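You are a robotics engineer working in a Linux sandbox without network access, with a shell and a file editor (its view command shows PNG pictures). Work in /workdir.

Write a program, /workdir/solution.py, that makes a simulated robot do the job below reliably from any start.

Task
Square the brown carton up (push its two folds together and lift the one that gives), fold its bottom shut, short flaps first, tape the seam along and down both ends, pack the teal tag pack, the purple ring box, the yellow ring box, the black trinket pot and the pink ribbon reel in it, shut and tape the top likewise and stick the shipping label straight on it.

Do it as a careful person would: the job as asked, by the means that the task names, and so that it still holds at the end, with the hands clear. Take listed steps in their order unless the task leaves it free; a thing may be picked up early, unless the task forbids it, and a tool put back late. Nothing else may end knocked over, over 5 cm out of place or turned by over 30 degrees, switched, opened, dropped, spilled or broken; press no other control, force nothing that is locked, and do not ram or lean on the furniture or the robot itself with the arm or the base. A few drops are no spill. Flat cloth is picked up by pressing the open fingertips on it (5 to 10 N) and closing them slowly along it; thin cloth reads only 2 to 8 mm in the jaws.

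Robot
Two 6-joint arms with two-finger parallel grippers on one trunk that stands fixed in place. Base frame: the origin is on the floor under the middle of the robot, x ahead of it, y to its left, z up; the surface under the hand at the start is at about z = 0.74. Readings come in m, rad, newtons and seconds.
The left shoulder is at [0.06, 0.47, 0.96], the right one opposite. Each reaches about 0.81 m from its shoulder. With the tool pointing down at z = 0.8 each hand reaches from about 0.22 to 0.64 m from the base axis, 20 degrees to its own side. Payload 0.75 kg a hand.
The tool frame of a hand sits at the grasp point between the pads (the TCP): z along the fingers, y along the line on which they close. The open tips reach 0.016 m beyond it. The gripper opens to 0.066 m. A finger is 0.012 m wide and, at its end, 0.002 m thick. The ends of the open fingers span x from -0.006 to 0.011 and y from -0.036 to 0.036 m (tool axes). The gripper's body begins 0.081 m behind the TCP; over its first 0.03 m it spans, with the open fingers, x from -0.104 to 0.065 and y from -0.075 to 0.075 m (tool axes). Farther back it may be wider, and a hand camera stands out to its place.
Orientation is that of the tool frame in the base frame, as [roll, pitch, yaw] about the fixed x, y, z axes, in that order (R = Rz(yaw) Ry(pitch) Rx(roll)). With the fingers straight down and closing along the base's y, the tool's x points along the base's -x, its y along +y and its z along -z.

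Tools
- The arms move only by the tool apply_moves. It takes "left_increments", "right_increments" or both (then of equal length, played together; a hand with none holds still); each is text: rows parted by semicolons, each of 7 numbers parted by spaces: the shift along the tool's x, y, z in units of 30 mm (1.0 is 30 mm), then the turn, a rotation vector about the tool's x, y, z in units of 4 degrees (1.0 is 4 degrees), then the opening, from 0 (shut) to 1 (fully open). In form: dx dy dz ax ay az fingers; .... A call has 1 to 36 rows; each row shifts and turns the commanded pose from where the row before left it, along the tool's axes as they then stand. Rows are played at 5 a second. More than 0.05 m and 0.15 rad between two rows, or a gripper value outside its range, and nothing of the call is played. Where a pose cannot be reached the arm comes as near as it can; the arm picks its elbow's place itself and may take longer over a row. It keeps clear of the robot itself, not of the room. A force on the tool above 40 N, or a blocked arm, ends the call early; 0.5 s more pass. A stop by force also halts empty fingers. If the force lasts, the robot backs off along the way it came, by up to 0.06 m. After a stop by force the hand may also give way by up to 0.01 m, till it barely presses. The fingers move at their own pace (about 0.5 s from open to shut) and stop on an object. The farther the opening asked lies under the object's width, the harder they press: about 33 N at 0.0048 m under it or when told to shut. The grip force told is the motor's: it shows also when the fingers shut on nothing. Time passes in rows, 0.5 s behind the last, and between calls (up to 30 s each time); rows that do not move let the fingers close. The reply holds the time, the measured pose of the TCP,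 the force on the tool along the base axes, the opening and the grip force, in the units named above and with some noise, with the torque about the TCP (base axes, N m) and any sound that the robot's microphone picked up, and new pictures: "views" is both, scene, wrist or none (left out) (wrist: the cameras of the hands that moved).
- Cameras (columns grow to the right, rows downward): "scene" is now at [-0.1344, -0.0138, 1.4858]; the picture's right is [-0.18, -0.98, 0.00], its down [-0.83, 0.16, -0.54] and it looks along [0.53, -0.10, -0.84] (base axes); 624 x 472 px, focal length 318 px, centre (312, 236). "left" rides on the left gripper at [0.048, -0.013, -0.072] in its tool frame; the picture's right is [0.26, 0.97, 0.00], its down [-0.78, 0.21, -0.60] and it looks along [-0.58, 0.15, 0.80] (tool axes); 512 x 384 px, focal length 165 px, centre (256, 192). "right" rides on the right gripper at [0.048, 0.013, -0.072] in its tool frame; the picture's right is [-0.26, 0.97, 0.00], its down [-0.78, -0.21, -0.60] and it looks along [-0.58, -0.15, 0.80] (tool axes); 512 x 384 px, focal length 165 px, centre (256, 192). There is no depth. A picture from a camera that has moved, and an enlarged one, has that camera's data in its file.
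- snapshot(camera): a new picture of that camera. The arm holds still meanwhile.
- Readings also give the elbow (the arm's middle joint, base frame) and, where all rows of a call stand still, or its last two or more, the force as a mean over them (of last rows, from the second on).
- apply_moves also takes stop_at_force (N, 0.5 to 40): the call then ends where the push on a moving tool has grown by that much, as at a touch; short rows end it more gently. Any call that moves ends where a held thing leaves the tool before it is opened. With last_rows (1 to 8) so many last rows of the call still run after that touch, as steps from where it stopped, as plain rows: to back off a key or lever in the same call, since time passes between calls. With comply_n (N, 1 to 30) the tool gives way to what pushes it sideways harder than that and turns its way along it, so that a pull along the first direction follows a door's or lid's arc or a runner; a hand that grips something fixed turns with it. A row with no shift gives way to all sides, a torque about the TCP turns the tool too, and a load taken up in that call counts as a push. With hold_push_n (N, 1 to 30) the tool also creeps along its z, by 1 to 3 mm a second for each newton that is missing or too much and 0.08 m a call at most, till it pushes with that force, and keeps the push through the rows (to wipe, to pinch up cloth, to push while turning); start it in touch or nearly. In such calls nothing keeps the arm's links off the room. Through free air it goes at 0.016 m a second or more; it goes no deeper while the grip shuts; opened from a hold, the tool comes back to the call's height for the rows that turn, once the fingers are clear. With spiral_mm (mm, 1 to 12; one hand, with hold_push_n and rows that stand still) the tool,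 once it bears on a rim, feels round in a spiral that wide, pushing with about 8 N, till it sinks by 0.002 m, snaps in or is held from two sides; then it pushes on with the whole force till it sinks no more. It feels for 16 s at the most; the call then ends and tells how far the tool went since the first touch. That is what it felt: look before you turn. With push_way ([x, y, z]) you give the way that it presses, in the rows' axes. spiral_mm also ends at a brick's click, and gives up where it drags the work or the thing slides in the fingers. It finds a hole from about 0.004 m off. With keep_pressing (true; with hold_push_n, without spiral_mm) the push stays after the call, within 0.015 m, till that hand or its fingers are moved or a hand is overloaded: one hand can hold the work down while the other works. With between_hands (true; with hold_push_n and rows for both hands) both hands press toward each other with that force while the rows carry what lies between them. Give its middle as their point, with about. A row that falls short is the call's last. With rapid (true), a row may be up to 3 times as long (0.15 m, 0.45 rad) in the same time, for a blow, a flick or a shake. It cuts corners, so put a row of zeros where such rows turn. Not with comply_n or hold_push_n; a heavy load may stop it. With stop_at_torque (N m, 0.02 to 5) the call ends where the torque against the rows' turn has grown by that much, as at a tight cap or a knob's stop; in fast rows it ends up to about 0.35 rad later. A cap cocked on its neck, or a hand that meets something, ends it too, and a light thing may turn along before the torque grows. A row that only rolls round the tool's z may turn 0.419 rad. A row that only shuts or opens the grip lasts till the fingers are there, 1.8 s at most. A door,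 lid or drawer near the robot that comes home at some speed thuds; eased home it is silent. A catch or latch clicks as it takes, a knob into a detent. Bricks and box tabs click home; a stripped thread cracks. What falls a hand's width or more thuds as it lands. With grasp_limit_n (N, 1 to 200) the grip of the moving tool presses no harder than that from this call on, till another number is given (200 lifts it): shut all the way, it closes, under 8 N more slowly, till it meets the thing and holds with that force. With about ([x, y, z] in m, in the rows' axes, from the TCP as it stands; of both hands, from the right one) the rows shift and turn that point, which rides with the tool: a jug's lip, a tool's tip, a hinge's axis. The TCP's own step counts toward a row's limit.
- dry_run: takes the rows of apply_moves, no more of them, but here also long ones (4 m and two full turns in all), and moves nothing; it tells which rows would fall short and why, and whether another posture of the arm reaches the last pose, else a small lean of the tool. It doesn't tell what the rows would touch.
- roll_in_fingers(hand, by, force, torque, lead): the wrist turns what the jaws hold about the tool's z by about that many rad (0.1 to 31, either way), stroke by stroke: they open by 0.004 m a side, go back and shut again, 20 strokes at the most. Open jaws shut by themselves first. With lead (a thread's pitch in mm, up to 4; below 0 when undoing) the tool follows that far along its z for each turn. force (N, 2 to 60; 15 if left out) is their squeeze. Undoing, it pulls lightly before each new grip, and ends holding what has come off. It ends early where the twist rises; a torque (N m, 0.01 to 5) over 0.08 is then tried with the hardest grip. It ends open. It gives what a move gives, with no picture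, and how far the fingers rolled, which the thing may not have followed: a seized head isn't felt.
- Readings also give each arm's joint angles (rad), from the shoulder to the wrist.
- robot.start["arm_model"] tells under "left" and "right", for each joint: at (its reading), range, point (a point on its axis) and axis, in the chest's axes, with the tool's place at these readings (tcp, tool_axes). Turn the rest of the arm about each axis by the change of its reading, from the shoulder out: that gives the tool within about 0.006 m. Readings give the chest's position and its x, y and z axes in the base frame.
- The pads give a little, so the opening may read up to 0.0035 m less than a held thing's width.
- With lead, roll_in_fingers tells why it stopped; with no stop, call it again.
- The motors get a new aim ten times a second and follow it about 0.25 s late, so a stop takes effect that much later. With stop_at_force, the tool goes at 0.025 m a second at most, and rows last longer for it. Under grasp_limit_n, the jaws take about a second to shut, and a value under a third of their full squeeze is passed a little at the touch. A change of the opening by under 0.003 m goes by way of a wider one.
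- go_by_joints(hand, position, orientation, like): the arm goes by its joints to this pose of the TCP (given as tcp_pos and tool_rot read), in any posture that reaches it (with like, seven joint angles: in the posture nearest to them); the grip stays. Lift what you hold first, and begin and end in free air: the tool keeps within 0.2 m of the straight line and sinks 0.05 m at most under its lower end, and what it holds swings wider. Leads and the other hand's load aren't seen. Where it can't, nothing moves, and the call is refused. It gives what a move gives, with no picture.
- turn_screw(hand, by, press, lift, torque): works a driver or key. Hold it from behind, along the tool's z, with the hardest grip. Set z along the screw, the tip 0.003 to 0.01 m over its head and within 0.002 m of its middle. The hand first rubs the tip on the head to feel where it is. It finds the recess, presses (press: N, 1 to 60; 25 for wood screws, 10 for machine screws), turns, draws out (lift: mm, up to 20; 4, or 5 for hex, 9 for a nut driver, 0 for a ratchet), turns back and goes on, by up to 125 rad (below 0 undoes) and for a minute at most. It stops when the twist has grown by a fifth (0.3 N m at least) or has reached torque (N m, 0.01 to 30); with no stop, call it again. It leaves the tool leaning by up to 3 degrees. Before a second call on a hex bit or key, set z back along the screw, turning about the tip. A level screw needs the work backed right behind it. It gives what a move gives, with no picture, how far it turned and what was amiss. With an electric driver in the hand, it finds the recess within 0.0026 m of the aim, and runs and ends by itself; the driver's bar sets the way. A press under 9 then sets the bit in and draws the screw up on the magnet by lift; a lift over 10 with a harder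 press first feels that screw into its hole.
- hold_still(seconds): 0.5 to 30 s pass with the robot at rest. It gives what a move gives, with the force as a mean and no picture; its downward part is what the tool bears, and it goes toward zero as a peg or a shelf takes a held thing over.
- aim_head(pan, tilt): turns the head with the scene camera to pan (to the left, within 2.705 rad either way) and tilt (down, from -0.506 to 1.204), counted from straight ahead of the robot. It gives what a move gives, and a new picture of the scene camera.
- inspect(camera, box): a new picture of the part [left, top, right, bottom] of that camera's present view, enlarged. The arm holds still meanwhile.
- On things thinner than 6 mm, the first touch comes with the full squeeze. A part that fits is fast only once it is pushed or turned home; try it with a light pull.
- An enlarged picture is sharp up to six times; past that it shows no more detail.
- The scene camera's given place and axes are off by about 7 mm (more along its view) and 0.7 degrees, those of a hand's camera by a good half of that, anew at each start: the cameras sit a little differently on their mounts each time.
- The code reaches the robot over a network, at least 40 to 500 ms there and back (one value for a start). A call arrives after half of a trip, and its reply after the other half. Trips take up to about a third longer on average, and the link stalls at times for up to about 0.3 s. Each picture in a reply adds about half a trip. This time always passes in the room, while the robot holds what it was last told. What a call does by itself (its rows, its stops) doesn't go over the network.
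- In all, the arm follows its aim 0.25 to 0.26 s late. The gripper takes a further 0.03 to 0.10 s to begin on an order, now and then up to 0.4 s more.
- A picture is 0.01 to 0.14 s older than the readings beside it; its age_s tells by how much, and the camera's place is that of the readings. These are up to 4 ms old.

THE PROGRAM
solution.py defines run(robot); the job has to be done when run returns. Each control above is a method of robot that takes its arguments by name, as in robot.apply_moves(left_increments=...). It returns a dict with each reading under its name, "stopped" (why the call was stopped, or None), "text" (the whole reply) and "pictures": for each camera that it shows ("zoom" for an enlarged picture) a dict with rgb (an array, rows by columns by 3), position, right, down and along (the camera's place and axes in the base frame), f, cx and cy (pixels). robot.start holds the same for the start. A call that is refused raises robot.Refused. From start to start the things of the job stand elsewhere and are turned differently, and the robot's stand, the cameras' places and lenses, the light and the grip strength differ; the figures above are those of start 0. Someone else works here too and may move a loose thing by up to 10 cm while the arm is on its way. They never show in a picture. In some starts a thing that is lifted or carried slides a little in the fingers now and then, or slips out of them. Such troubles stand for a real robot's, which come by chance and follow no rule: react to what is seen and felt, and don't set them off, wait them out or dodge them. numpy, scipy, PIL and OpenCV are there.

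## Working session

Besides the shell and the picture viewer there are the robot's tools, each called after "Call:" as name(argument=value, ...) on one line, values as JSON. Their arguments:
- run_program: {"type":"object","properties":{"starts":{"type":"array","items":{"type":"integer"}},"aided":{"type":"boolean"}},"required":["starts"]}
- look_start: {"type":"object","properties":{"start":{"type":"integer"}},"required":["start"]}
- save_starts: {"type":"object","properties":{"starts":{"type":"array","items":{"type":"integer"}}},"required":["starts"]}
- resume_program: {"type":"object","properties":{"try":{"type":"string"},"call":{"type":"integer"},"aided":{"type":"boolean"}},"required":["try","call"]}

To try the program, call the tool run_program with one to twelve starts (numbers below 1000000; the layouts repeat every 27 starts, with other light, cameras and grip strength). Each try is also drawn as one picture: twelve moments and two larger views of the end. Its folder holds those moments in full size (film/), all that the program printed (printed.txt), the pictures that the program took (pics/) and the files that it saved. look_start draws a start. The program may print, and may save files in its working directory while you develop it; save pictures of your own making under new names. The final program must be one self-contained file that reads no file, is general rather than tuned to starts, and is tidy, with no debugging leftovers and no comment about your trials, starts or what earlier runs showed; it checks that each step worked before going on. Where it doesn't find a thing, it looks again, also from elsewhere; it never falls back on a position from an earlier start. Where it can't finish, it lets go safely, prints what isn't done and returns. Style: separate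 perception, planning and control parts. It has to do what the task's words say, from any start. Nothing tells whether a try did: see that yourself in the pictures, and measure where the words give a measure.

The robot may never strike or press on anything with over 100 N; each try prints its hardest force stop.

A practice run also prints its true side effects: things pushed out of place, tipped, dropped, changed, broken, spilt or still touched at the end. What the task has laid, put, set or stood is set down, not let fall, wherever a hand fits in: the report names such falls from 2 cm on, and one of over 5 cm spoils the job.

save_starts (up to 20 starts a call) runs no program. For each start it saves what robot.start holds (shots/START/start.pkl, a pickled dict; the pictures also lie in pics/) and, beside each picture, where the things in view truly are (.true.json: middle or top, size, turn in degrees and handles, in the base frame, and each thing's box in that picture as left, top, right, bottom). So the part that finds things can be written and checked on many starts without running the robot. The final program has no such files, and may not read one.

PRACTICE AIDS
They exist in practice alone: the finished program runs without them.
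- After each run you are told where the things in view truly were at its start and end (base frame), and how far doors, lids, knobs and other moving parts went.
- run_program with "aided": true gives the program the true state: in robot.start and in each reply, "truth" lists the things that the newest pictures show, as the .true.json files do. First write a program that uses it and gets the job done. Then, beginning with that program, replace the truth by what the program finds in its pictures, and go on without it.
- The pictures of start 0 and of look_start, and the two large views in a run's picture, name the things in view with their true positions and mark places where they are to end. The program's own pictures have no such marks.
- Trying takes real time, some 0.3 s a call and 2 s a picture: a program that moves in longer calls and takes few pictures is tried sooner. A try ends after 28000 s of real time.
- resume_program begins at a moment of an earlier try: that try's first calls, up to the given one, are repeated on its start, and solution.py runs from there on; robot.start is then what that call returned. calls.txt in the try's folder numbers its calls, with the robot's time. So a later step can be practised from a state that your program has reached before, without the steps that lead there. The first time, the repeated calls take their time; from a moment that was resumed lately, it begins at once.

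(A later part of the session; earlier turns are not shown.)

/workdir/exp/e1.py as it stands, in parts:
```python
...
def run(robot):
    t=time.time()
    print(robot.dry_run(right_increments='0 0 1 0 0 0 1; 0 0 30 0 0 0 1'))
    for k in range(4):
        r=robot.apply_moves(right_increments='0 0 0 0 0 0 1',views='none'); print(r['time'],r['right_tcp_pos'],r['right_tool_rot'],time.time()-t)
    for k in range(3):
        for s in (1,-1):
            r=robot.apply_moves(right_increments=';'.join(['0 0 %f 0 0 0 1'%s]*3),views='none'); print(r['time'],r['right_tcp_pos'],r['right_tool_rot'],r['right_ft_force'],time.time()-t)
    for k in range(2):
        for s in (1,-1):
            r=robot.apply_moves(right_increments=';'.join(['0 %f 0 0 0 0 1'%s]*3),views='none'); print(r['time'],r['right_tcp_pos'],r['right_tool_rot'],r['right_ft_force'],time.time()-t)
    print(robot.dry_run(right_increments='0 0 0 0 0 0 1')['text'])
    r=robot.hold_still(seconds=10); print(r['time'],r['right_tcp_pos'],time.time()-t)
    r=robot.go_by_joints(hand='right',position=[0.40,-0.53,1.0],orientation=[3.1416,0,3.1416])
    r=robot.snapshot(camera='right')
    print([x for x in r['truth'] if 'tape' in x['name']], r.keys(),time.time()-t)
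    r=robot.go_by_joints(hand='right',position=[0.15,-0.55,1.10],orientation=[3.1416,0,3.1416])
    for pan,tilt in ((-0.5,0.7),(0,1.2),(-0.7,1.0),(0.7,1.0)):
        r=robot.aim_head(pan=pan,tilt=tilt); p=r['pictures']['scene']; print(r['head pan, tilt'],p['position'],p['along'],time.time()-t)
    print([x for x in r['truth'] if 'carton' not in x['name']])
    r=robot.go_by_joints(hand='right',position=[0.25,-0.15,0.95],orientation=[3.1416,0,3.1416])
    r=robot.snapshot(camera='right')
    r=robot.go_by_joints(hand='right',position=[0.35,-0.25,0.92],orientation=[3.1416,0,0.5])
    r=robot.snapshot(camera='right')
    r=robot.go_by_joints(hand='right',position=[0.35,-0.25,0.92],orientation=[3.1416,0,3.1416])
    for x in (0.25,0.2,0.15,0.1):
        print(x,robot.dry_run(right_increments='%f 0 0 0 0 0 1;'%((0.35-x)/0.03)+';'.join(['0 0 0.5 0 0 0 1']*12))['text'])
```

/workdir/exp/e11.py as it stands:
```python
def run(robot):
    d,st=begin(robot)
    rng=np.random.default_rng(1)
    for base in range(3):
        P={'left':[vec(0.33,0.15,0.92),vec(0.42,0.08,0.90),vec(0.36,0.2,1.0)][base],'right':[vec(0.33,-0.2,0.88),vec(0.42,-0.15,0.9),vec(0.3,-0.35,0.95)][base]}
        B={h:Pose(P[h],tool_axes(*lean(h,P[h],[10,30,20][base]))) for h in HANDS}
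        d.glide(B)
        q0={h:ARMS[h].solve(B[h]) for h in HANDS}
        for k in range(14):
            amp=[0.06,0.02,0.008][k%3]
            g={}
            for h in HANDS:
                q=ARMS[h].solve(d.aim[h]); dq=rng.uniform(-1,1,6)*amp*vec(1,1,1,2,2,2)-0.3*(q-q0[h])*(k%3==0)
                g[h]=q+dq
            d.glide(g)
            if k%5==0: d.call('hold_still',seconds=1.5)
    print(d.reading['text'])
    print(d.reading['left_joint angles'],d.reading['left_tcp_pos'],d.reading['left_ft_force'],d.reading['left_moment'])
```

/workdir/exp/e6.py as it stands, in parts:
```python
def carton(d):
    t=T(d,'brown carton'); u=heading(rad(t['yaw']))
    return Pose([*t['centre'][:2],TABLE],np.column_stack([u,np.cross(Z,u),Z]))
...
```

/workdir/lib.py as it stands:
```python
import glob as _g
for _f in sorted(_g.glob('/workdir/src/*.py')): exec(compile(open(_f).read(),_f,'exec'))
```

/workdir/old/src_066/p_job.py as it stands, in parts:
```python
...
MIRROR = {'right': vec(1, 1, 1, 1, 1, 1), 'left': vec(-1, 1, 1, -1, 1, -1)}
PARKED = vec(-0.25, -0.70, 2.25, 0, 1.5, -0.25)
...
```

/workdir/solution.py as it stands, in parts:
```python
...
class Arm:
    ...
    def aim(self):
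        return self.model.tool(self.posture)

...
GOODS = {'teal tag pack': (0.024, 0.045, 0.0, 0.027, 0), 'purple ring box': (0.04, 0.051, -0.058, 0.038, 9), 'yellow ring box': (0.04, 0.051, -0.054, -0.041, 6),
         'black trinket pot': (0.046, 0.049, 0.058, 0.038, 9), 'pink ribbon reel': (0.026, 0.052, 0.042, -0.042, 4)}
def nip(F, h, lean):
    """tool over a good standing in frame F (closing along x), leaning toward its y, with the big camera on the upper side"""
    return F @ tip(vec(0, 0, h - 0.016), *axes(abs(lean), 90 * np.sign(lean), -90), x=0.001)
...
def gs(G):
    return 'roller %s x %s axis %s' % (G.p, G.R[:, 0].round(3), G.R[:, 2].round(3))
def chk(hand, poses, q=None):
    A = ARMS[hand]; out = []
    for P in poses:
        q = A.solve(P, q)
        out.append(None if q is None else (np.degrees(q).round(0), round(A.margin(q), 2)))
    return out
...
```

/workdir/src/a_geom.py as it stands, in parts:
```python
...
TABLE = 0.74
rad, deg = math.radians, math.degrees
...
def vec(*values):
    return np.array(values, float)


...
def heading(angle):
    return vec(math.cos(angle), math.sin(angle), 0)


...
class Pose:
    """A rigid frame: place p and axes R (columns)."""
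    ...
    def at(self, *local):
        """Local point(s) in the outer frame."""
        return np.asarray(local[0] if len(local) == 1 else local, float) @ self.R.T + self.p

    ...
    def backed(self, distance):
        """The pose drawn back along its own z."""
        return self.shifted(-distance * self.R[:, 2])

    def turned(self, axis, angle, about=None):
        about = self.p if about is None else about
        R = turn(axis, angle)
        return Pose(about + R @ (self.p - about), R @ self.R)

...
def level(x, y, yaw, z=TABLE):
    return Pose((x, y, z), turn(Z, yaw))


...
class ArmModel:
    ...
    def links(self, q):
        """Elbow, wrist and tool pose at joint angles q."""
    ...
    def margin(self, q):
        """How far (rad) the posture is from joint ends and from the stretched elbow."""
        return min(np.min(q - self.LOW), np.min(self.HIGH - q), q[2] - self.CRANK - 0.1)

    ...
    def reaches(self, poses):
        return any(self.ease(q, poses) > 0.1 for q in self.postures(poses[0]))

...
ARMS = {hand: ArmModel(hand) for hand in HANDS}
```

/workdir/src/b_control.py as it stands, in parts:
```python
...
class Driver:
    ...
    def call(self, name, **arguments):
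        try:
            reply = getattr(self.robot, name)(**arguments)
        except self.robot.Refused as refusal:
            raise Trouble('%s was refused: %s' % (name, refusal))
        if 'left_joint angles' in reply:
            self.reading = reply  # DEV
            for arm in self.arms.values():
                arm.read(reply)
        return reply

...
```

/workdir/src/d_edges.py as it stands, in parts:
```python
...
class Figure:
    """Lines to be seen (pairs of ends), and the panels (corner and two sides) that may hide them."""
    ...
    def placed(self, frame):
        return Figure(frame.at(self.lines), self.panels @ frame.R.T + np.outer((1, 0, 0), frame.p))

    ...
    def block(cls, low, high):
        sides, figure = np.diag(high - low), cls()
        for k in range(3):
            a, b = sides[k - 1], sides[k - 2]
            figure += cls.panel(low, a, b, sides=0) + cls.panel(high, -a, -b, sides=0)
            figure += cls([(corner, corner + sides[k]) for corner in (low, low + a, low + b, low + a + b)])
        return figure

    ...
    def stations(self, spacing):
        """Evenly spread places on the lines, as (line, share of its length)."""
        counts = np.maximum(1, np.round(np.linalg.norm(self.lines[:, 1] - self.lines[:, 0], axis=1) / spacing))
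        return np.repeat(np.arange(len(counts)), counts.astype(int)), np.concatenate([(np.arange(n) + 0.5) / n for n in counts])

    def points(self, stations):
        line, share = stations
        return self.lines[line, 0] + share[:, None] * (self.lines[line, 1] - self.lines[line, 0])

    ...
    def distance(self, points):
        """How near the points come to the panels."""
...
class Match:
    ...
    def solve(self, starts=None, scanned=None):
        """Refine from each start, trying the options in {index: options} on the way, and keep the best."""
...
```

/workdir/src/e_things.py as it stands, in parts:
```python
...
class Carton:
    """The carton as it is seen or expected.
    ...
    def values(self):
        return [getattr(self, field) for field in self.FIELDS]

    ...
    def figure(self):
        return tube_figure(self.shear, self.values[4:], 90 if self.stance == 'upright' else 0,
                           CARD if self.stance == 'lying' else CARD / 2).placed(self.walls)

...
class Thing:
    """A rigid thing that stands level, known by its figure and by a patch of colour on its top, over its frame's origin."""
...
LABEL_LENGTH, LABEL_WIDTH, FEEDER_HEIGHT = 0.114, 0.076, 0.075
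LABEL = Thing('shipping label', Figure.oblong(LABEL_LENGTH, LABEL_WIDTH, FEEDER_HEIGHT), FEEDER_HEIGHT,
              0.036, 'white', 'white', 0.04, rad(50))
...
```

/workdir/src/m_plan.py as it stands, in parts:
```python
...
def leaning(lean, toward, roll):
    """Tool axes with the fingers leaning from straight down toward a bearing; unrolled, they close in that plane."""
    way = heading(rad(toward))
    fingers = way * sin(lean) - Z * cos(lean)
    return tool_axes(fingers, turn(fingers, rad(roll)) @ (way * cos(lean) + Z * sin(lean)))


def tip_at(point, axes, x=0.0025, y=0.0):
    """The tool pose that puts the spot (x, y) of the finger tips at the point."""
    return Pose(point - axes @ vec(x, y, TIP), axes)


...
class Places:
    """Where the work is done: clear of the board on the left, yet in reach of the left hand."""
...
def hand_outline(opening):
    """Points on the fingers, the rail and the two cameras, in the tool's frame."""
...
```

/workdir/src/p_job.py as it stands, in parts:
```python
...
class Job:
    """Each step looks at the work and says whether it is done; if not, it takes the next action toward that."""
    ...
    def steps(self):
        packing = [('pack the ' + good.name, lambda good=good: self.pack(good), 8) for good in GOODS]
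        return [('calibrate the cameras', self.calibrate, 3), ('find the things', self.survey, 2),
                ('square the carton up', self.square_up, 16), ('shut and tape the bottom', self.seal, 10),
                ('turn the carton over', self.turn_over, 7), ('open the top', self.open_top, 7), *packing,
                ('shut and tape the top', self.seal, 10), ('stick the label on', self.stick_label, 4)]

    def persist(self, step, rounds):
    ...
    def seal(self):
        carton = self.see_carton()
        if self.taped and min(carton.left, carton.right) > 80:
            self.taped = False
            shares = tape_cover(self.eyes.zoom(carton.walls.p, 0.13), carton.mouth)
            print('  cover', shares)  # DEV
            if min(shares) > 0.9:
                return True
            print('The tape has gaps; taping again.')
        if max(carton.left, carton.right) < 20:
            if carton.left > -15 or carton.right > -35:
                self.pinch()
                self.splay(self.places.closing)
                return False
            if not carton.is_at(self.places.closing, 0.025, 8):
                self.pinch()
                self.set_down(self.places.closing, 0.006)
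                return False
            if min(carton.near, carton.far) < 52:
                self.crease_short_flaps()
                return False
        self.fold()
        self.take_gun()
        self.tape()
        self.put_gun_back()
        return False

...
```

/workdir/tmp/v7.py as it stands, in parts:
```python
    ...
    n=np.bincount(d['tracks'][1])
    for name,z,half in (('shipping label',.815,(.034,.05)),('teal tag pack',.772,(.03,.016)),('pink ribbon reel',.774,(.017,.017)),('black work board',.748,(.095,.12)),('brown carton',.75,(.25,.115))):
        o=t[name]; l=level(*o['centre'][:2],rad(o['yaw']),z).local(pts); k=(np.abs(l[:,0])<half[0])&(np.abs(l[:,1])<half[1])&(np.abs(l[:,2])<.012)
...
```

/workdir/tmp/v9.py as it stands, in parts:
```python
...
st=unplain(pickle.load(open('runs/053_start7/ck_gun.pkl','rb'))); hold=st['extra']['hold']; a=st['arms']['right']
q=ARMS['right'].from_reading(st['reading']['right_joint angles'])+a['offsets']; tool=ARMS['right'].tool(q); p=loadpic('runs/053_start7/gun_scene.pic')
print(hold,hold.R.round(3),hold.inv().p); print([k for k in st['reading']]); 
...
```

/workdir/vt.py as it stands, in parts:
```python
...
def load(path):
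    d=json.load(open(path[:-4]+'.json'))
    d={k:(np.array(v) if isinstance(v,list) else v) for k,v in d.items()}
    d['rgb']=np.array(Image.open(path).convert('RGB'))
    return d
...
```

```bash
        """Take the gun's roller to (x, z) from the mouth, pressing along these two. Says whether tape was drawn off."""
        d, mouth = self.driver, self.carton.mouth
        d.move({'right': gun_pose(mouth, x, z, lean) @ self.hold.inv()}, speed=speed,
               push={'right': mouth.R @ vec(press[0], 0, press[1])}, **options)
        self.told_roll(x, z, lean, press)  # DEV
        return 'rip' in d.heard

    def stroke(self, start, end, press):
        """Lay tape from one (x, z, lean) to the next; where none is heard to come, go over it again, pressing harder."""
        for more in (1, 1.25, 1.5):
            force = more * np.array(press)
            if more > 1:
                self.roll(*start, force)
            if self.roll(*end, force):
                return
        raise Trouble('the tape does not stick')

    def tape(self):
        """Lay one strip up the far wall, along the seam and down the near wall, and cut it there."""
        d, mouth, top, wall = self.driver, self.carton.mouth, TAPE_TOP, TAPE_WALL
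        d.go({'right': [(gun_pose(mouth, 0.15, 0.05, 5) @ self.hold.inv()).shifted(-0.1 * Y), gun_pose(mouth, 0.15, 0.03, 2) @ self.hold.inv()]})
        d.go({'right': gun_pose(mouth, 0.14, -0.05, 0) @ self.hold.inv()}, speed=0.06)
        self.roll(wall, -0.05, 0)
        self.roll(wall, -0.05, 0, (-6.5, 0), rest=2)
        self.stroke((wall, -0.05, 0), (wall, -0.03, 0), (-6.5, 0))
        self.stroke((wall, -0.03, 0), (wall, -0.004, 0), (-6.5, 0))
        for spot in ((wall + 0.003, 0, 0), (wall + 0.001, top + 0.01, 2), (0.095, top + 0.01, 2)):
            self.roll(*spot)
        self.roll(0.095, top, 2, (0, -8), rest=1)
        self.roll(0.112, top, 2, (0, -8))
        self.tape_seam()
        self.roll(-0.135, 0.008, 52, (-2, -4))
        self.roll(-0.13, -0.003, 57)
        self.roll(-wall, -0.003, 57, (6, 0))
        self.stroke((-wall, -0.003, 57), (-wall, -0.025, 57), (6, -1))
        self.roll(-wall, -0.048, 57, (6, -1))
        for lean in (48, 42, 37, 33):
            self.roll(-wall, -0.048, lean, (4, 0))
            if 'snap' in d.heard:
                break
        self.roll(-0.15, -0.05, 45)
        self.roll(-0.165, -0.03, 52)
        d.go({'right': (gun_pose(mouth, -0.165, -0.01, 55) @ self.hold.inv()).shifted(-0.08 * Y)}, speed=0.05)
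        self.taped = True
        self.clear_off(['left'])

    def tape_seam(self):
        """Draw the roller along the top, the left hand making way and then holding the carton from behind it."""
        d, mouth = self.driver, self.carton.mouth
        turning = leaning_spot(mouth, self.hold)
        print('  turning', turning)  # DEV
        last = (0.112, TAPE_TOP, 2)
        stops = [x for x in (0.085, 0.058, 0.03, 0.005, -0.02, -0.045, -0.07, -0.098) if abs(x - turning) > 0.012]
        holder = 'straddle'
        for x in sorted([*stops, turning], reverse=True):
            if holder == 'straddle' and x < 0.02:
                d.go({'left': [straddle(mouth, 0.05), straddle(mouth, 0.07).shifted(vec(-0.03, 0.12, 0))]})
                holder = None
            if holder is None and last[0] < -0.03:
                d.go({'left': [top_pin(mouth, 0.06).shifted(0.05 * Y), top_pin(mouth, 0.02)]})
                d.move({'left': top_pin(mouth, 0)}, speed=0.04, push={'left': -20 * Z})
                holder = 'pin'
            lean = np.interp(x, (turning, 0.112), (20, 2)) if x >= turning else max(45, 55 - 150 * (turning - x))
            self.stroke(last, (x, TAPE_TOP, lean), (-2, -8))
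            last = (x, TAPE_TOP, lean)
            if x == turning:
                last = (x, TAPE_TOP, 55)
                self.roll(*last, (0, -7))
        self.roll(-0.125, TAPE_TOP, 49, (-2, -8))

    def put_gun_back(self):
        d, model = self.driver, ARMS['right']
        if d.right.width > 0.015:
            aside = (gun_pose(self.carton.place, -0.12, 0.245, 52) @ self.hold.inv()).p - 0.15 * Y
            risen = model.carried(d.right.posture, max(0, aside[2] - d.right.aim.p[2]) * Z)
            q = self.gun_posture()
            d.glide({'right': [risen, model.carried(risen, min(0, aside[1] - d.right.aim.p[1]) * Y),
                               model.carried(q, 0.17 * Z), model.carried(q, 0.04 * Z)]})
            d.glide({'right': model.carried(q, 0.001 * Z)}, speed=0.04)
        self.hold = None
        d.right.carry()
        d.grip('right', 0.05)
        self.clear_off(['right'])

    # ---- Turning the carton over and packing it ----

    def turn_over(self):
        shut = self.carton.but(left=90, near=90, right=90, far=90)
        stances = [shut.but(stance='upended'), shut.but(stance='on end'), Carton('upright', shut.x, shut.y, shut.yaw)]
        carton = self.see_carton(*(other for other in stances if other.stance != shut.stance))
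        if carton.stance == 'upright':
            return True
        if carton.stance == 'upended':
            self.flip(stances[1], 0 * Z, -50, 60, 0.06)
        else:
            self.flip(stances[2], vec(-0.025, 0, 0.03), -65, 52, 0.03)
        return False

    def flip(self, goal, spot, pitch, lean, lift):
        """Clasp the carton at a spot off its middle, lift it and pitch it away by a quarter turn, to stand as the goal."""
        d, goal = self.driver, goal.at(self.places.closing)
        start, end = (Pose(carton.walls.p, carton.place.R) for carton in (self.carton, goal))

        def hands(frame, angle, gap=0.0):
            return both(lambda hand: clasp(frame @ Pose(turn(Y, rad(angle)) @ spot), hand, pitch + angle, gap, lean))

        def aloft(angle):
            between = start.toward(end, angle / 90)
            return Pose((*between.p[:2], start.p[2] + lift), between.R)

        beside = hands(start, 0, 0.04)
        swing = [hands(aloft(angle), angle) for angle in range(15, 91, 15)]
        d.glide(both(lambda hand: [ARMS[hand].start_for([beside[hand].shifted(up * Z), *(poses[hand] for poses in swing)])
                                   for up in ((0.1, 0) if d.arms[hand].aim.gap(beside[hand])[0] > 0.1 else (0,))]), opening=OPEN)
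        self.confirm_carton()
        press = both(lambda hand: -7 * SIDE[hand] * start.R[:, 1])
        d.go(hands(start, 0, 0.012))
        d.move(hands(start, 0), speed=0.04)
        d.move(hands(start, 0), push=press, rest=1)
        d.move(hands(aloft(0), 0), push=press, speed=0.08)
        d.move(both(lambda hand: [poses[hand] for poses in swing]), push=press)
        self.carton = goal
        d.move(hands(end.shifted(0.002 * Z), 90), push=press, speed=0.06, rest=1)
        d.go(hands(end, 90, 0.03), speed=0.08)
        if goal.stance == 'upright':
            d.go({hand: pose.shifted(0.12 * Z) for hand, pose in hands(end, 90, 0.05).items()})

    def open_top(self):
        carton = self.see_carton()
        if max(carton.near, carton.far) > -15 and carton.is_at(self.places.closing, 0.025, 8):
            self.spread_short_flaps()
        elif max(carton.near, carton.far) > -15:
            self.pinch()
            self.set_down(self.places.closing, 0.006)
        elif max(carton.left, carton.right) > -38:
            self.pinch()
            self.splay(self.places.packing, left=106)
            self.clear_off()
        else:
            return True
        return False

    def spread_short_flaps(self):
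        d, mouth = self.driver, self.carton.mouth.shifted(-0.002 * Z)

        def push(hand, angle, out=0.0, up=0.0):
            return short_flap_push(mouth, hand, angle, -1, 24, out, up)

        d.glide(both(lambda hand: push(hand, 0, -0.017, 0.065)), opening=SHUT)
        self.confirm_carton()
        d.go(both(lambda hand: push(hand, 0, -0.017)))
        d.move(both(lambda hand: [push(hand, angle) for angle in (0, -20, -40, -60, -75)]), speed=0.08, rest=5)
        d.move(both(lambda hand: [push(hand, angle) for angle in (-55, -35, -15)]), speed=0.08)
        d.go(both(lambda hand: push(hand, 0, up=0.075)))
        self.carton = self.carton.but(near=-28, far=-32)

    def pack(self, good):
        """The right hand packs; what it cannot take from where it stands, the left hand sets before it."""
        frame = self.goods[good.name] = self.see(good, self.goods[good.name].p, 0.13)
        carton = self.see_carton()
        if not carton.is_at(self.places.packing, 0.03, 10):
            self.pinch()
            self.set_down(self.places.packing, 0.006)
            self.clear_off()
            return False
        others = [other.body.placed(self.goods[other.name]) for other in GOODS if other is not good and other.name in self.goods]
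        around = sum(others, BASE_PLATE + FEEDER.placed(self.label))
        pick = best_pick('right', good, frame, [math.copysign(15, SLOTS[good.name][1])],
                         lambda lean: [way_into(carton, good, lean)], around + carton.figure, around)
        if pick:
            return self.put_in(good, *pick)
        relays = [relay for relay in self.places.relays if relay.gap(frame)[0] > 0.03
                  and around.distance(good.body.placed(relay).lines[:, 0]) > 0.015]
        pick = best_pick('left', good, frame, (-25, -38, -50),
                         lambda lean: [[nip(relay, good, lean).backed(0.09), nip(relay, good, lean)] for relay in relays[:1]],
                         around + carton.figure, around + carton.figure)
        if not pick:
            raise Trouble('no hand can get at the %s' % good.name)
        self.hand_on(good, *pick)
        self.goods[good.name] = relays[0]
        return False

    def take(self, hand, good, grip, then):
        """Grip the good, after a last look from just over it, and draw it up."""
        d, model, frame = self.driver, ARMS[hand], self.goods[good.name]
        q = model.start_for([grip.backed(0.09), grip, *then])
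        d.glide({hand: [model.carried(q, 0.08 * Z), q]}, opening=OPEN)
        d.go({hand: grip.backed(0.05)})
        now, quality = good.find(self.eyes.look(hand), frame.p, 0.03, self.floor)
        if quality < 0.35 or now.gap(frame)[0] > 0.01:
            raise Trouble('the %s is no longer where it was seen' % good.name)
        d.go({hand: grip}, speed=0.06)
        d.grip(hand, SHUT)
        self.check_grip(hand, good)
        d.go({hand: grip.backed(0.09)})
        self.check_grip(hand, good)

    def check_grip(self, hand, good):
        if not -0.007 < self.driver.arms[hand].width - good.width < 0.003:
            raise Trouble('the %s is not in the fingers' % good.name)

    def hand_on(self, good, grip, way):
        d = self.driver
        self.take('left', good, grip, way)
        d.go({'left': [way[0], way[1].backed(0.02)]})
        d.move({'left': way[1]}, speed=0.05)
        d.grip('left', OPEN)
        d.go({'left': way[0]})
        self.clear_off(['left'])

    def put_in(self, good, grip, way):
        d, model = self.driver, ARMS['right']
        self.take('right', good, grip, [])
        d.glide({'right': [model.carried(d.right.posture, (way[0].p[2] - d.right.aim.p[2]) * Z), model.start_for(way)]})
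        self.check_grip('right', good)
        d.go({'right': way[1]})
        d.move({'right': way[2:]}, speed=0.05)
        self.show('set', ['right'])  # DEV
        self.goods[good.name] = self.carton.place
        d.grip('right', d.right.width + 0.009)
        d.go({'right': way[1]})
        slot = self.carton.place.at(*SLOTS[good.name][:2], 0)
        inside, quality = good.find(self.eyes.look('right'), slot, 0.02, lambda point: TABLE + 0.008)
        d.go({'right': way[0]})
        self.park(['right'])
        if quality < 0.35:
            raise Trouble('the %s is not seen in the carton' % good.name)
        del self.goods[good.name]
        return True

    # ---- The label ----

    def stick_label(self):
        return True


def run(robot):
    job = Job(robot)
    steps = job.steps()
    for k, (name, step, rounds) in enumerate(steps):
        if not job.persist(step, rounds):
            print('Not done: %s.' % '; '.join(name for name, _, _ in steps[k:]))
            break
    else:
        print('The carton is packed, taped and labelled.')
    job.withdraw()
E
python3 - <<'E'
p='/workdir/src/m_plan.py'; s=open(p).read()
a=s.index('def best_pick'); b=s.index('def way_into')
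s=s[:a]+'''def best_pick(hand, good, frame, ways, obstacles):
    """The roomiest grip on the good from which the hand can go on by one of {lean: poses}: (grip, poses), or None."""
    outline, options = hand_outline(OPEN), []
    for lean, way in ways.items():
        for angle in good.turns if ARMS[hand].reaches(way) else []:
            grip = nip(frame.turned(Z, rad(angle)), good, lean)
            poses = [grip.backed(0.09), grip.backed(0.04), grip]
            points = np.concatenate([pose.at(outline) for pose in poses])
            room = min(obstacles.distance(points), points[:, 2].min() - TABLE + 0.005) if ARMS[hand].reaches(poses) else 0
            if room > 0.006:
                options.append((min(room, 0.014) - 0.0001 * abs(lean) - 0.002 * grip.gap(way[-1])[1], grip, way))
    return max(options, key=lambda option: option[0])[1:] if options else None


'''+s[b:]
open(p,'w').write(s)
p='/workdir/src/p_job.py'; s=open(p).read()
a=s.index('        others = [other.body'); b=s.index('    def take(self')
s=s[:a]+'''        others = [other.body.placed(self.goods[other.name]) for other in GOODS if other is not good and other.name in self.goods]
        obstacles = sum(others, BASE_PLATE + FEEDER.placed(self.label) + carton.figure)
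        lean = math.copysign(15, SLOTS[good.name][1])
        pick = best_pick('right', good, frame, {lean: way_into(carton, good, lean)}, obstacles)
        if pick:
            return self.put_in(good, *pick)
        for relay in self.places.relays:
            if relay.gap(frame)[0] > 0.02 and obstacles.distance(good.body.placed(relay).lines[:, 0]) > 0.015:
                ways = {lean: [nip(relay, good, lean).backed(back) for back in (0.09, 0)] for lean in (-25, -38, -50)}
                pick = best_pick('left', good, frame, ways, obstacles)
                if pick:
                    self.hand_on(good, *pick)
                    self.goods[good.name] = relay
                    return False
        raise Trouble('no hand can get at the %s' % good.name)

'''+s[b:]
open(p,'w').write(s)
E
cat > src/z_dev.py <<'E'
# ---- development helpers (not part of the final program) ----
import pickle, base64, time
np.set_printoptions(precision=4, suppress=True, linewidth=200)
TRUTH = {}; LAST = {}; DEV = dict(n=0, step=0, k=0, pics=True)
def T(name): return TRUTH.get(name)
def angs():
    return ' '.join('%s=%d' % (''.join(w[0] for w in t['name'].split()[2:]), round(t['now'])) for t in TRUTH.values() if 'now' in t and (abs(t['now']) >= 2 or 'wall' in t['name']))
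class Counting:
    def __init__(self, robot):
        self._r = robot; self.start = robot.start; self.Refused = robot.Refused
        self.note(robot.start)
    def note(self, r):
        if r.get('truth') is not None:
            TRUTH.clear(); TRUTH.update({t['name']: t for t in r['truth']}); LAST.update(TRUTH)
    def __getattr__(self, name):
        f = getattr(self._r, name)
        def g(**k):
            DEV['n'] += 1
            r = f(**k); self.note(r)
            for l in r.get('text', '').split('\n'):
                if l.startswith('heard') and l.replace('rip', '').strip('heard:, '): print('  #%d %s' % (DEV['n'], l))
            return r
        return g
def plain(x):
    if isinstance(x, Picture): return ('OBJ', 'Picture', plain({**vars(x), 'rgb': np.zeros(x.rgb.shape[:2] + (0,))}))
    if isinstance(x, (Pose, Carton, Places, Calibration)): return ('OBJ', type(x).__name__, plain(vars(x)))
    if isinstance(x, dict): return {k: plain(v) for k, v in x.items()}
    if isinstance(x, (list, tuple)): return type(x)(plain(v) for v in x)
    return x
def unplain(x):
    if isinstance(x, tuple) and len(x) == 3 and isinstance(x[0], str) and x[0] == 'OBJ':
        o = object.__new__(globals()[x[1]]); vars(o).update(unplain(x[2])); return o
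    if isinstance(x, tuple) and len(x) == 3 and isinstance(x[0], str) and x[0] == 'Pose': return Pose(x[1], x[2])
    if isinstance(x, dict): return {k: unplain(v) for k, v in x.items()}
    if isinstance(x, (list, tuple)): return type(x)(unplain(v) for v in x)
    return x
def part(o, *skip): return {k: v for k, v in vars(o).items() if k not in skip}
def mark(self, tag=''):
    d = self.driver
    st = dict(dev=DEV, job=part(self, 'driver', 'eyes'), eyes=part(self.eyes, 'driver'), arms={h: part(a, 'model') for h, a in d.arms.items()},
              reading={k: v for k, v in d.reading.items() if k != 'pictures'})
    pickle.dump(plain(st), open('ck_%04d%s.pkl' % (DEV['n'], tag), 'wb'))
    print('== step %d call %d t %.0f %s' % (DEV['step'], DEV['n'], d.reading['time'], tag))
def restore(job, st):
    st = unplain(st); DEV.update(st['dev'])
    for k, v in st['job'].items(): setattr(job, k, v)
    vars(job.eyes).update(st['eyes']); job.driver.reading = st['reading']
    for h, a in st['arms'].items(): vars(job.driver.arms[h]).update(a)
    return st
def begin(robot):
    c = Counting(robot)
    if RESUME is None: return Job(c)
    st = pickle.loads(base64.b64decode(RESUME)); c.start = st['reading']; c.note(st['reading'])
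    job = Job(c); restore(job, st); return job
def carry_on(job, last=99):
    steps = job.steps()
    while DEV['step'] < min(last + 1, len(steps)):
        name, step, rounds = steps[DEV['step']]
        if not job.persist(step, rounds): print('NOT DONE', name); break
        DEV['step'] += 1
    else: print('ALL DONE')
    job.mark('end')
    if DEV['step'] == len(steps): job.withdraw()
def show(self, tag, hands=HANDS):
    d = self.driver
    print('  [%s]' % tag, ' | '.join('%s e%s F%s w%.1f' % (h[0], ((d.arms[h].pose.p - d.arms[h].aim.p) * 1000).round(0), d.arms[h].force.round(0), d.arms[h].width * 1000) for h in hands), angs())
def told(self, c, q):
    err = ''
    for n, k in (('brown carton', 0), ('brown carton back wall', 1)):
        if T(n):
            s = 1 - 2 * k; p = c.walls.at(s * HALF_WIDTH * heading(rad(c.shear)) + s * CARD / 2 * Y)
            err = 'err %s' % ((p - T(n)['centre']) * 1000).round(0); break
    print('  SEE %s %.3f %.3f %.0f sh%.0f fl %s q%.2f |' % (c.stance, c.x, c.y, deg(c.yaw), c.shear, np.round(c.values[4:]).astype(int), q), err, angs())
def told_gun(self, hold, q):
    P = self.driver.right.pose; g = truegun(P @ hold)
    print('  hold q%.2f moved %s' % (q, (self.hold.local(hold.p) * 1000).round(0)), g and 'true-fit %s' % ((P @ hold).local(g.p) * 1000).round(0)); self.hold, old = hold, self.hold; self.mark('gun'); self.hold = old
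def told_roll(self, x, z, lean, press):
    d, M = self.driver, self.carton.mouth; G = d.right.pose @ self.hold; g = truegun(G)
    print('   roll %4d %3d %2d %s e%s' % (x * 1000, z * 1000, lean, np.round(press, 1).tolist(), ((M.local(G.p) - (x, 0, z)) * 1000).round().astype(int)), g and ((M.local(g.p) - (x, 0, z)) * 1000).round().astype(int), round(d.right.width * 1000, 1), d.heard[7:])
Job.mark, Job.show, Job.told, Job.told_gun, Job.told_roll = mark, show, told, told_gun, told_roll
def note(m, text='', quiet=False):
    if DEV['pics']:
        DEV['k'] += 1; cv2.imwrite('v%04d_%d.jpg' % (DEV['n'], DEV['k']), overlay(m, text=text)[..., ::-1])
        if not quiet: keep(m.picture, 'p%04d' % DEV['n'])
def note_thing(t, F, q, s):
    o = T(t.name) or T('red ' + t.name); c = F.at(GUN_LYING.at(-0.142, 0.051, 0)) if t is GUN else F.p
    print('  %s %s %.0f q%.2f c%.2f' % (t.name.split()[0], F.p.round(3), deg(F.yaw), q, s), 'err %s' % ((c - o['centre'])[:2] * 1000).round() if o else '')
def keep(pic, name):
    pickle.dump((cv2.imencode('.png', pic.rgb)[1], pic.pose.p, pic.pose.R, pic.f, pic.centre, pic.gains), open('%s.pic' % name, 'wb')); return pic
def loadpic(path):
    rgb, p, R, *rest = pickle.load(open(path, 'rb')); return Picture(rgb if rgb.ndim == 3 else cv2.imdecode(rgb, 1), Pose(p, R), *rest)
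def truegun(guess):
    """true gun frame (origin roller centre) from truth"""
    t = T('red tape gun')
    if t is None: return None
    c = np.array(t['centre']); h = np.array(t['handles'][0])
    def res(w):
        R = Rotation.from_rotvec(w).as_matrix() @ guess.R
        return [*((R @ vec(-0.093, -0.018, 0) - (h - c)) / 0.0005), (deg(math.acos(np.clip(R[2, 2], -1, 1))) - t['tilt']) / 0.3,
                deg(wrap(bearing(R[:, 0]) - rad(t['yaw']))) * math.hypot(R[0, 0], R[1, 0]) / 0.3, *(w * 2)]
    s = optimize.least_squares(res, np.zeros(3) + 1e-3)
    R = Rotation.from_rotvec(s.x).as_matrix() @ guess.R
    return Pose(c - R @ vec(-0.142, 0.051, 0), R)
def chk(hand, poses, q=None):
    A = ARMS[hand]; out = []
    for P in poses:
        q = A.solve(P, q)
        out.append(None if q is None else (np.degrees(q).round(0), round(A.margin(q), 2)))
    return out
def overlay(m, name=None, text=''):
    im = m.picture.rgb.copy()
    un = ~m.edges.known[0]; im[un] = im[un] * vec(.7, .7, 1)
    pts, tg, w = m.view(m.values); px = m.picture.pixels(pts)
    for p, k in zip(px, w):
        if k > 0 and abs(p).max() < 5000: cv2.circle(im, (int(p[0]), int(p[1])), 1, (0, 255, 0), -1)
    cv2.putText(im, '%.2f %.0f %s' % (m.quality, m.score, text), (5, im.shape[0] - 8), 0, 0.7, (255, 255, 255), 2)
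    if name: cv2.imwrite(name, im[..., ::-1])
    return im
E
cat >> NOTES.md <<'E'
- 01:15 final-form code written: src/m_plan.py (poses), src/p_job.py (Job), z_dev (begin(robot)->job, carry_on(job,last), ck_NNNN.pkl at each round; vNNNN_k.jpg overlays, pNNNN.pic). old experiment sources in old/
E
python3 -c "from lib import *; print('ok')"
```

```text
ok
```

```bash
cd /workdir && cat > dry.py <<'E'
"""offline kinematic run of the Job with stubbed eyes; prints the tightest clearances per action"""
from lib import *
import json,glob,sys,inspect
def layout(s):
    T={}
    for f in glob.glob('/workdir/shots/%d/pics/*.true.json'%s):
        t=json.load(open(f)); t=t if isinstance(t,list) else t.get('things',t); T.update({o['name']:o for o in t})
    for f in glob.glob('/workdir/runs/066_start%d/truth.pkl'%s): T.update(pickle.load(open(f,'rb')))
    L={}; o=T['black work board']; L['board']=level(*o['centre'][:2],rad(o['yaw']))
    edge=min(L['board'].at(BOARD_HALF*(a,b,0))[1] for a in (-1,1) for b in (-1,1)); L['edge']=edge
    o=T['shipping label']; L['label']=level(*o['centre'][:2],rad(o['yaw']+90))
    o=T.get('red tape gun'); L['gun']=level(*o['centre'][:2],rad(o['yaw']))@Pose(vec(.142,-.051,0)+HUB) if o else level(.54 if s%2 else .43,edge-.52,0)
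    o=T['brown carton']; L['carton']=Carton('lying',*o['centre'][:2],rad(o['yaw']),2)
    L['goods']={g.name:level(*T[g.name]['centre'][:2],rad(T[g.name]['yaw']+90),.748) for g in GOODS}
    return L
CARDF=Figure(panels=[(vec(.61,-.4,.74),vec(.15,0,.26),.7*Y)])
class FakeRobot:
    Refused=RuntimeError
    start={'left_joint angles':[0.916,0.349,0,1.272,0,1.541,0.915],'right_joint angles':[0.726,0.199,0,1.442,0,1.52,0.721],'left_gripper_width':.066,'right_gripper_width':.066,'left_ft_force':[0,0,0],'right_ft_force':[0,0,0],'time':0}
def outline(op):
    w=np.array([[a,b,z] for a in (-.03,.03) for b in (-.03,.03) for z in (-.15,-.19,-.23)]); return np.r_[hand_outline(op),w]
def part_of(p): return 'finger' if p[2]>-.06 else 'wrist' if p[2]<-.14 else 'd405' if p[0]<-.06 else 'cube' if p[0]>.035 else 'rail'
def near(F,P):
    corner,a,b=F.panels.transpose(1,0,2); off=P[:,None]-corner
    for side in (a,b): off=off-side*np.clip((off*side).sum(2)/(side*side).sum(1),0,1)[...,None]
    d=np.linalg.norm(off,axis=2).min(1); return d.min(),d.argmin()
def dry(L,last=99,first=0,limit=.012,verbose=False):
    g=globals(); job=Job(FakeRobot()); d=job.driver; W={}; clock=[0]
    job.board,job.places,job.label,job.gun,job.goods,job.carton=L['board'],Places(L['board']),L['label'],L['gun'],dict(L['goods']),L['carton']
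    def rec(action,key,v,lim,info=''):
        if v<lim and v<W.get((action,key),(9,))[0]: W[action,key]=(v,info)
    def play(paths,free=(),**o):
        st=[f for f in inspect.stack(0) if f.filename.endswith('p_job.py') or f.filename.endswith('q_label.py')]; names=[f.function for f in st]
        action='/'.join(n for n in names[::-1] if n not in ('persist','<lambda>','seal','square_up','pack','turn_over','open_top','close','roll','stroke','shape'))+':%s'%job.carton.stance[:4]
        gliding=inspect.stack(0)[1].function=='glide'; n=max(map(len,paths.values())); clock[0]+=.2*n+1
        held=[f.frame.f_locals.get('good') for f in st if f.function in ('take','hand_on','put_in')]
        obs={'goods':sum([x.body.placed(job.goods[x.name]) for x in GOODS if x.name in job.goods and x not in held],Figure.block(vec(5,5,5),vec(6,6,6))),'feeder':FEEDER.placed(job.label),'card':CARDF,'plate':BASE_PLATE}
        if job.hold is None and not set(names)&{'take_gun','put_gun_back'}: obs['gun']=GUN.figure.placed(job.gun)
        if gliding: obs['carton']=job.carton.figure
        for k in range(n):
            for h,p in paths.items():
                a=d.arms[h]; a.posture,a.opening,a.push=p[min(k,len(p)-1)]; a.read_joints=a.posture.copy(); a.width=.022 if job.hold is not None or 'take_gun' in names else a.opening
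            O={h:outline(a.opening) for h,a in d.arms.items()}; P={h:a.aim.at(O[h]) for h,a in d.arms.items()}
            for h in paths:
                q=d.arms[h].posture; M=ARMS[h]
                rec(action,h[0]+' joint',M.margin(q),.08,np.degrees(q).round()); rec(action,h[0]+' span',.606-np.linalg.norm(M.links(q)[1]-M.shoulder),.012)
                if not gliding and 'roll' not in names: rec(action,h[0]+' q4',abs(q[4]),.2)
                for nme,F in obs.items():
                    v,i=near(F,P[h]); rec(action,h[0]+' '+nme,v,limit,part_of(O[h][i])+' line%d'%st[0].lineno)
                m=O[h][:,2]<-.06; rec(action,h[0]+' table',P[h][m,2].min()-TABLE,limit)
                if h=='right' and job.hold is not None:
                    G=GUN_FIGURE.placed(d.right.aim@job.hold); pts=G.points(G.stations(.015))
                    for nme,F in obs.items(): rec(action,'GUN '+nme,near(F,pts)[0],limit)
                    rec(action,'GUN left',spatial.distance.cdist(pts,P['left']).min(),limit)
            rec(action,'hands',spatial.distance.cdist(P['left'],P['right']).min(),limit)
        d.heard='heard: rip'
        if not gliding:
            F=job.carton.figure; pts=F.points(F.stations(.015))
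            for nme in ('goods','feeder','card','gun'):
                if nme in obs and 'shape' not in names: rec(action,'CARTON '+nme,near(obs[nme],pts)[0],limit)
    d.play=play; d.call=lambda *a,**k:None
    job.mark=job.show=job.told=job.told_gun=job.told_roll=job.check_pinch=job.check_grip=lambda *a,**k:None
    job.eyes.zoom=job.eyes.look=job.eyes.refit=lambda *a,**k:None
    def fc(p,gs,*a): clock[0]+=4; return gs[0],1.
    import lib
    ns=Job.seal.__globals__; ns.update(find_carton=fc,carton_now=lambda p,c:c,tape_cover=lambda *a:[1,1],gun_in_hand=lambda p,t,h:(h,1.),print=lambda *a,**k:(verbose or str(a[0]).startswith(('Try','With'))) and sys.stdout.write(' '.join(map(str,a))+'\n'))
    Thing.find=lambda s,p,c,r,floor=None:(job.gun if s is GUN else job.label if s is LABEL else job.goods[s.name],1.)
    for a in d.arms.values(): a.posture=a.read_joints=PARKED*MIRROR[a.hand]
    for name,step,rounds in job.steps()[2:last+1]:
        if not job.persist(step,min(rounds,9)): print('NOT DONE',name); break
    return W,clock[0],job
def report(starts,**k):
    A={}
    for s in starts:
        L=layout(s) if isinstance(s,int) else s; s=L.get('name',s); W,t,_=dry(L,**k); print(s,'edge %.3f t %.0f'%(L['edge'],t))
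        for key,(v,i) in W.items(): A.setdefault(key,[]).append((v,s,i))
    for key,l in A.items():
        l.sort(key=lambda x:x[0]); print(*key,'%.3f'%l[0][0],l[0][2],'starts',[x[1] for x in l])
E
time python3 - <<'E'
from dry import *
report([7,0])
E
```

```text
Trying again, as no hand can get at the teal tag pack.
Trying again, as no hand can get at the teal tag pack.
Trying again, as no hand can get at the teal tag pack.
Trying again, as no hand can get at the teal tag pack.
Trying again, as no hand can get at the teal tag pack.
Trying again, as no hand can get at the teal tag pack.
Trying again, as no hand can get at the teal tag pack.
Trying again, as no hand can get at the teal tag pack.
NOT DONE pack the teal tag pack
7 edge 0.112 t 564
Trying again, as the left hand cannot reach [ 0.459 -0.118  0.79 ] pointing [ 0.21 -0.64 -0.74].
Trying again, as the left hand cannot reach [ 0.459 -0.118  0.79 ] pointing [ 0.21 -0.64 -0.74].
Trying again, as the left hand cannot reach [ 0.459 -0.118  0.79 ] pointing [ 0.21 -0.64 -0.74].
Trying again, as the left hand cannot reach [ 0.459 -0.118  0.79 ] pointing [ 0.21 -0.64 -0.74].
Trying again, as the left hand cannot reach [ 0.459 -0.118  0.79 ] pointing [ 0.21 -0.64 -0.74].
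Trying again, as the left hand cannot reach [ 0.459 -0.118  0.79 ] pointing [ 0.21 -0.64 -0.74].
Trying again, as the left hand cannot reach [ 0.459 -0.118  0.79 ] pointing [ 0.21 -0.64 -0.74].
Trying again, as the left hand cannot reach [ 0.459 -0.118  0.79 ] pointing [ 0.21 -0.64 -0.74].
NOT DONE square the carton up
0 edge 0.012 t 236
bend_flap:lyin hands 0.002  starts [7, 0]
bend_flap:lyin r plate 0.000 finger line197 starts [7]
squeeze:lyin l goods 0.009 cube line238 starts [7]
shear/splay:upen l q4 0.182  starts [7]
crease_short_flaps:upen l carton 0.012 finger line368 starts [7]
crease_short_flaps:upen r span 0.002  starts [7]
crease_short_flaps:upen r joint 0.045 [ 32.  50.  20.  20.  98. -54.] starts [7]
crease_short_flaps:upen hands 0.004  starts [7]
fold:upen r carton 0.008 finger line405 starts [7]
fold:upen l q4 0.190  starts [7]
take_gun:upen r q4 0.161  starts [7]
put_gun_back:upen r q4 0.161  starts [7]
flip:on e l carton 0.000 finger line569 starts [7]
flip:on e r carton 0.000 finger line569 starts [7]
flip:on e l q4 0.198  starts [7]
bend_flap:lyin l joint 0.026 [-52.  64.  42. -23.  36.  34.] starts [0]
real	0m37.846s
user	0m37.622s
sys	0m0.269s
```

```bash
cd /workdir && python3 - <<'E'
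from lib import *
s=pickle.load(open('shots/0/start.pkl','rb'))
for j in s['arm_model']['left']['joints'] if 'joints' in s['arm_model']['left'] else s['arm_model']['left']: print(j if isinstance(j,str) else {k:j[k] for k in ('at','range')})
M=ARMS['left']
for lean in (25,35,42,50,58):
    for r in np.arange(.66,.78,.002):
        P=tip_at(M.shoulder*(1,1,0)+r*heading(rad(-57))+.748*Z,leaning(lean,-57,-90)); q=M.solve(P)
        if q is None or q[1]>1.14: print(lean,round(r,3)); break
E
```

```text
at
range
point
axis
slides
tcp
tool_axes
25 0.674
35 0.702
42 0.716
50 0.726
58 0.73
```

```bash
cd /workdir && python3 - <<'E'
from lib import *
s=pickle.load(open('shots/0/start.pkl','rb'))
print(s['arm_model']['left']['range'],s['arm_model']['right']['range'],s['arm_model']['left']['at'])
E
```

```text
[[-3.05433, 3.05433], [-1.81514, 1.22173], [0.0, 0.0], [0.03491, 3.10669], [-3.05433, 3.05433], [-1.8326, 2.19911], [-3.05433, 3.05433]] [[-3.05433, 3.05433], [-1.81514, 1.22173], [0.0, 0.0], [0.03491, 3.10669], [-3.05433, 3.05433], [-1.8326, 2.19911], [-3.05433, 3.05433]] [0.91647, 0.34889, 0.0, 1.27304, 0.0007, 1.542, 0.91385]
```

```bash
cd /workdir && python3 - <<'E'
from dry import *
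L=layout(7); g=GOODS[0]; F=L['goods'][g.name]; print(F,deg(F.yaw),L['label'])
pl=Places(L['board']); relay=pl.relays[0]
for lean in (-25,-38):
    way=[nip(relay,g,lean).backed(b) for b in (.09,0)]; print(chk('left',way),ARMS['left'].reaches(way))
    for a in g.turns:
        grip=nip(F.turned(Z,rad(a)),g,lean); poses=[grip.backed(.09),grip]; print(a,chk('left',poses),ARMS['left'].reaches(poses),FEEDER.placed(L['label']).distance(grip.at(hand_outline(OPEN))),[ (o.body.placed(L['goods'][o.name]).distance(grip.at(hand_outline(OPEN)))).round(3) for o in GOODS[1:]])
E
```

```text
[0.54  0.212 0.748] pointing [0. 0. 1.] 0.0 [0.66  0.194 0.74 ] pointing [0. 0. 1.]
[(array([-54.,  29.,  95., -24.,  38.,  52.]), np.float64(0.64)), (array([-57.,  43.,  87., -27.,  31.,  54.]), np.float64(0.39))] True
0 [(array([-15.,  37.,  79., -28.,  60.,  88.]), np.float64(0.5)), (array([-19.,  47.,  77., -31.,  51.,  89.]), np.float64(0.32))] True 0.015494302908913444 [np.float64(0.08), np.float64(0.099), np.float64(0.006), np.float64(0.025)]
180 [None, (array([ -36.,   68.,   35.,   20.,   92., -128.]), np.float64(-0.04))] False 0.013331170338558351 [np.float64(0.099), np.float64(0.08), np.float64(0.026), np.float64(0.013)]
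[(array([-49.,  26., 109., -61.,  27.,  92.]), np.float64(0.68)), (array([-54.,  42.,  97., -68.,  23.,  96.]), np.float64(0.41))] True
0 [(array([ -8.,  38.,  84., -45.,  60., 106.]), np.float64(0.47)), (array([-15.,  48.,  81., -49.,  52., 107.]), np.float64(0.3))] True 0.014960261503082314 [np.float64(0.074), np.float64(0.102), np.float64(0.001), np.float64(0.028)]
180 [None, None] False 1.3005853356692322e-05 [np.float64(0.102), np.float64(0.074), np.float64(0.03), np.float64(0.009)]
```

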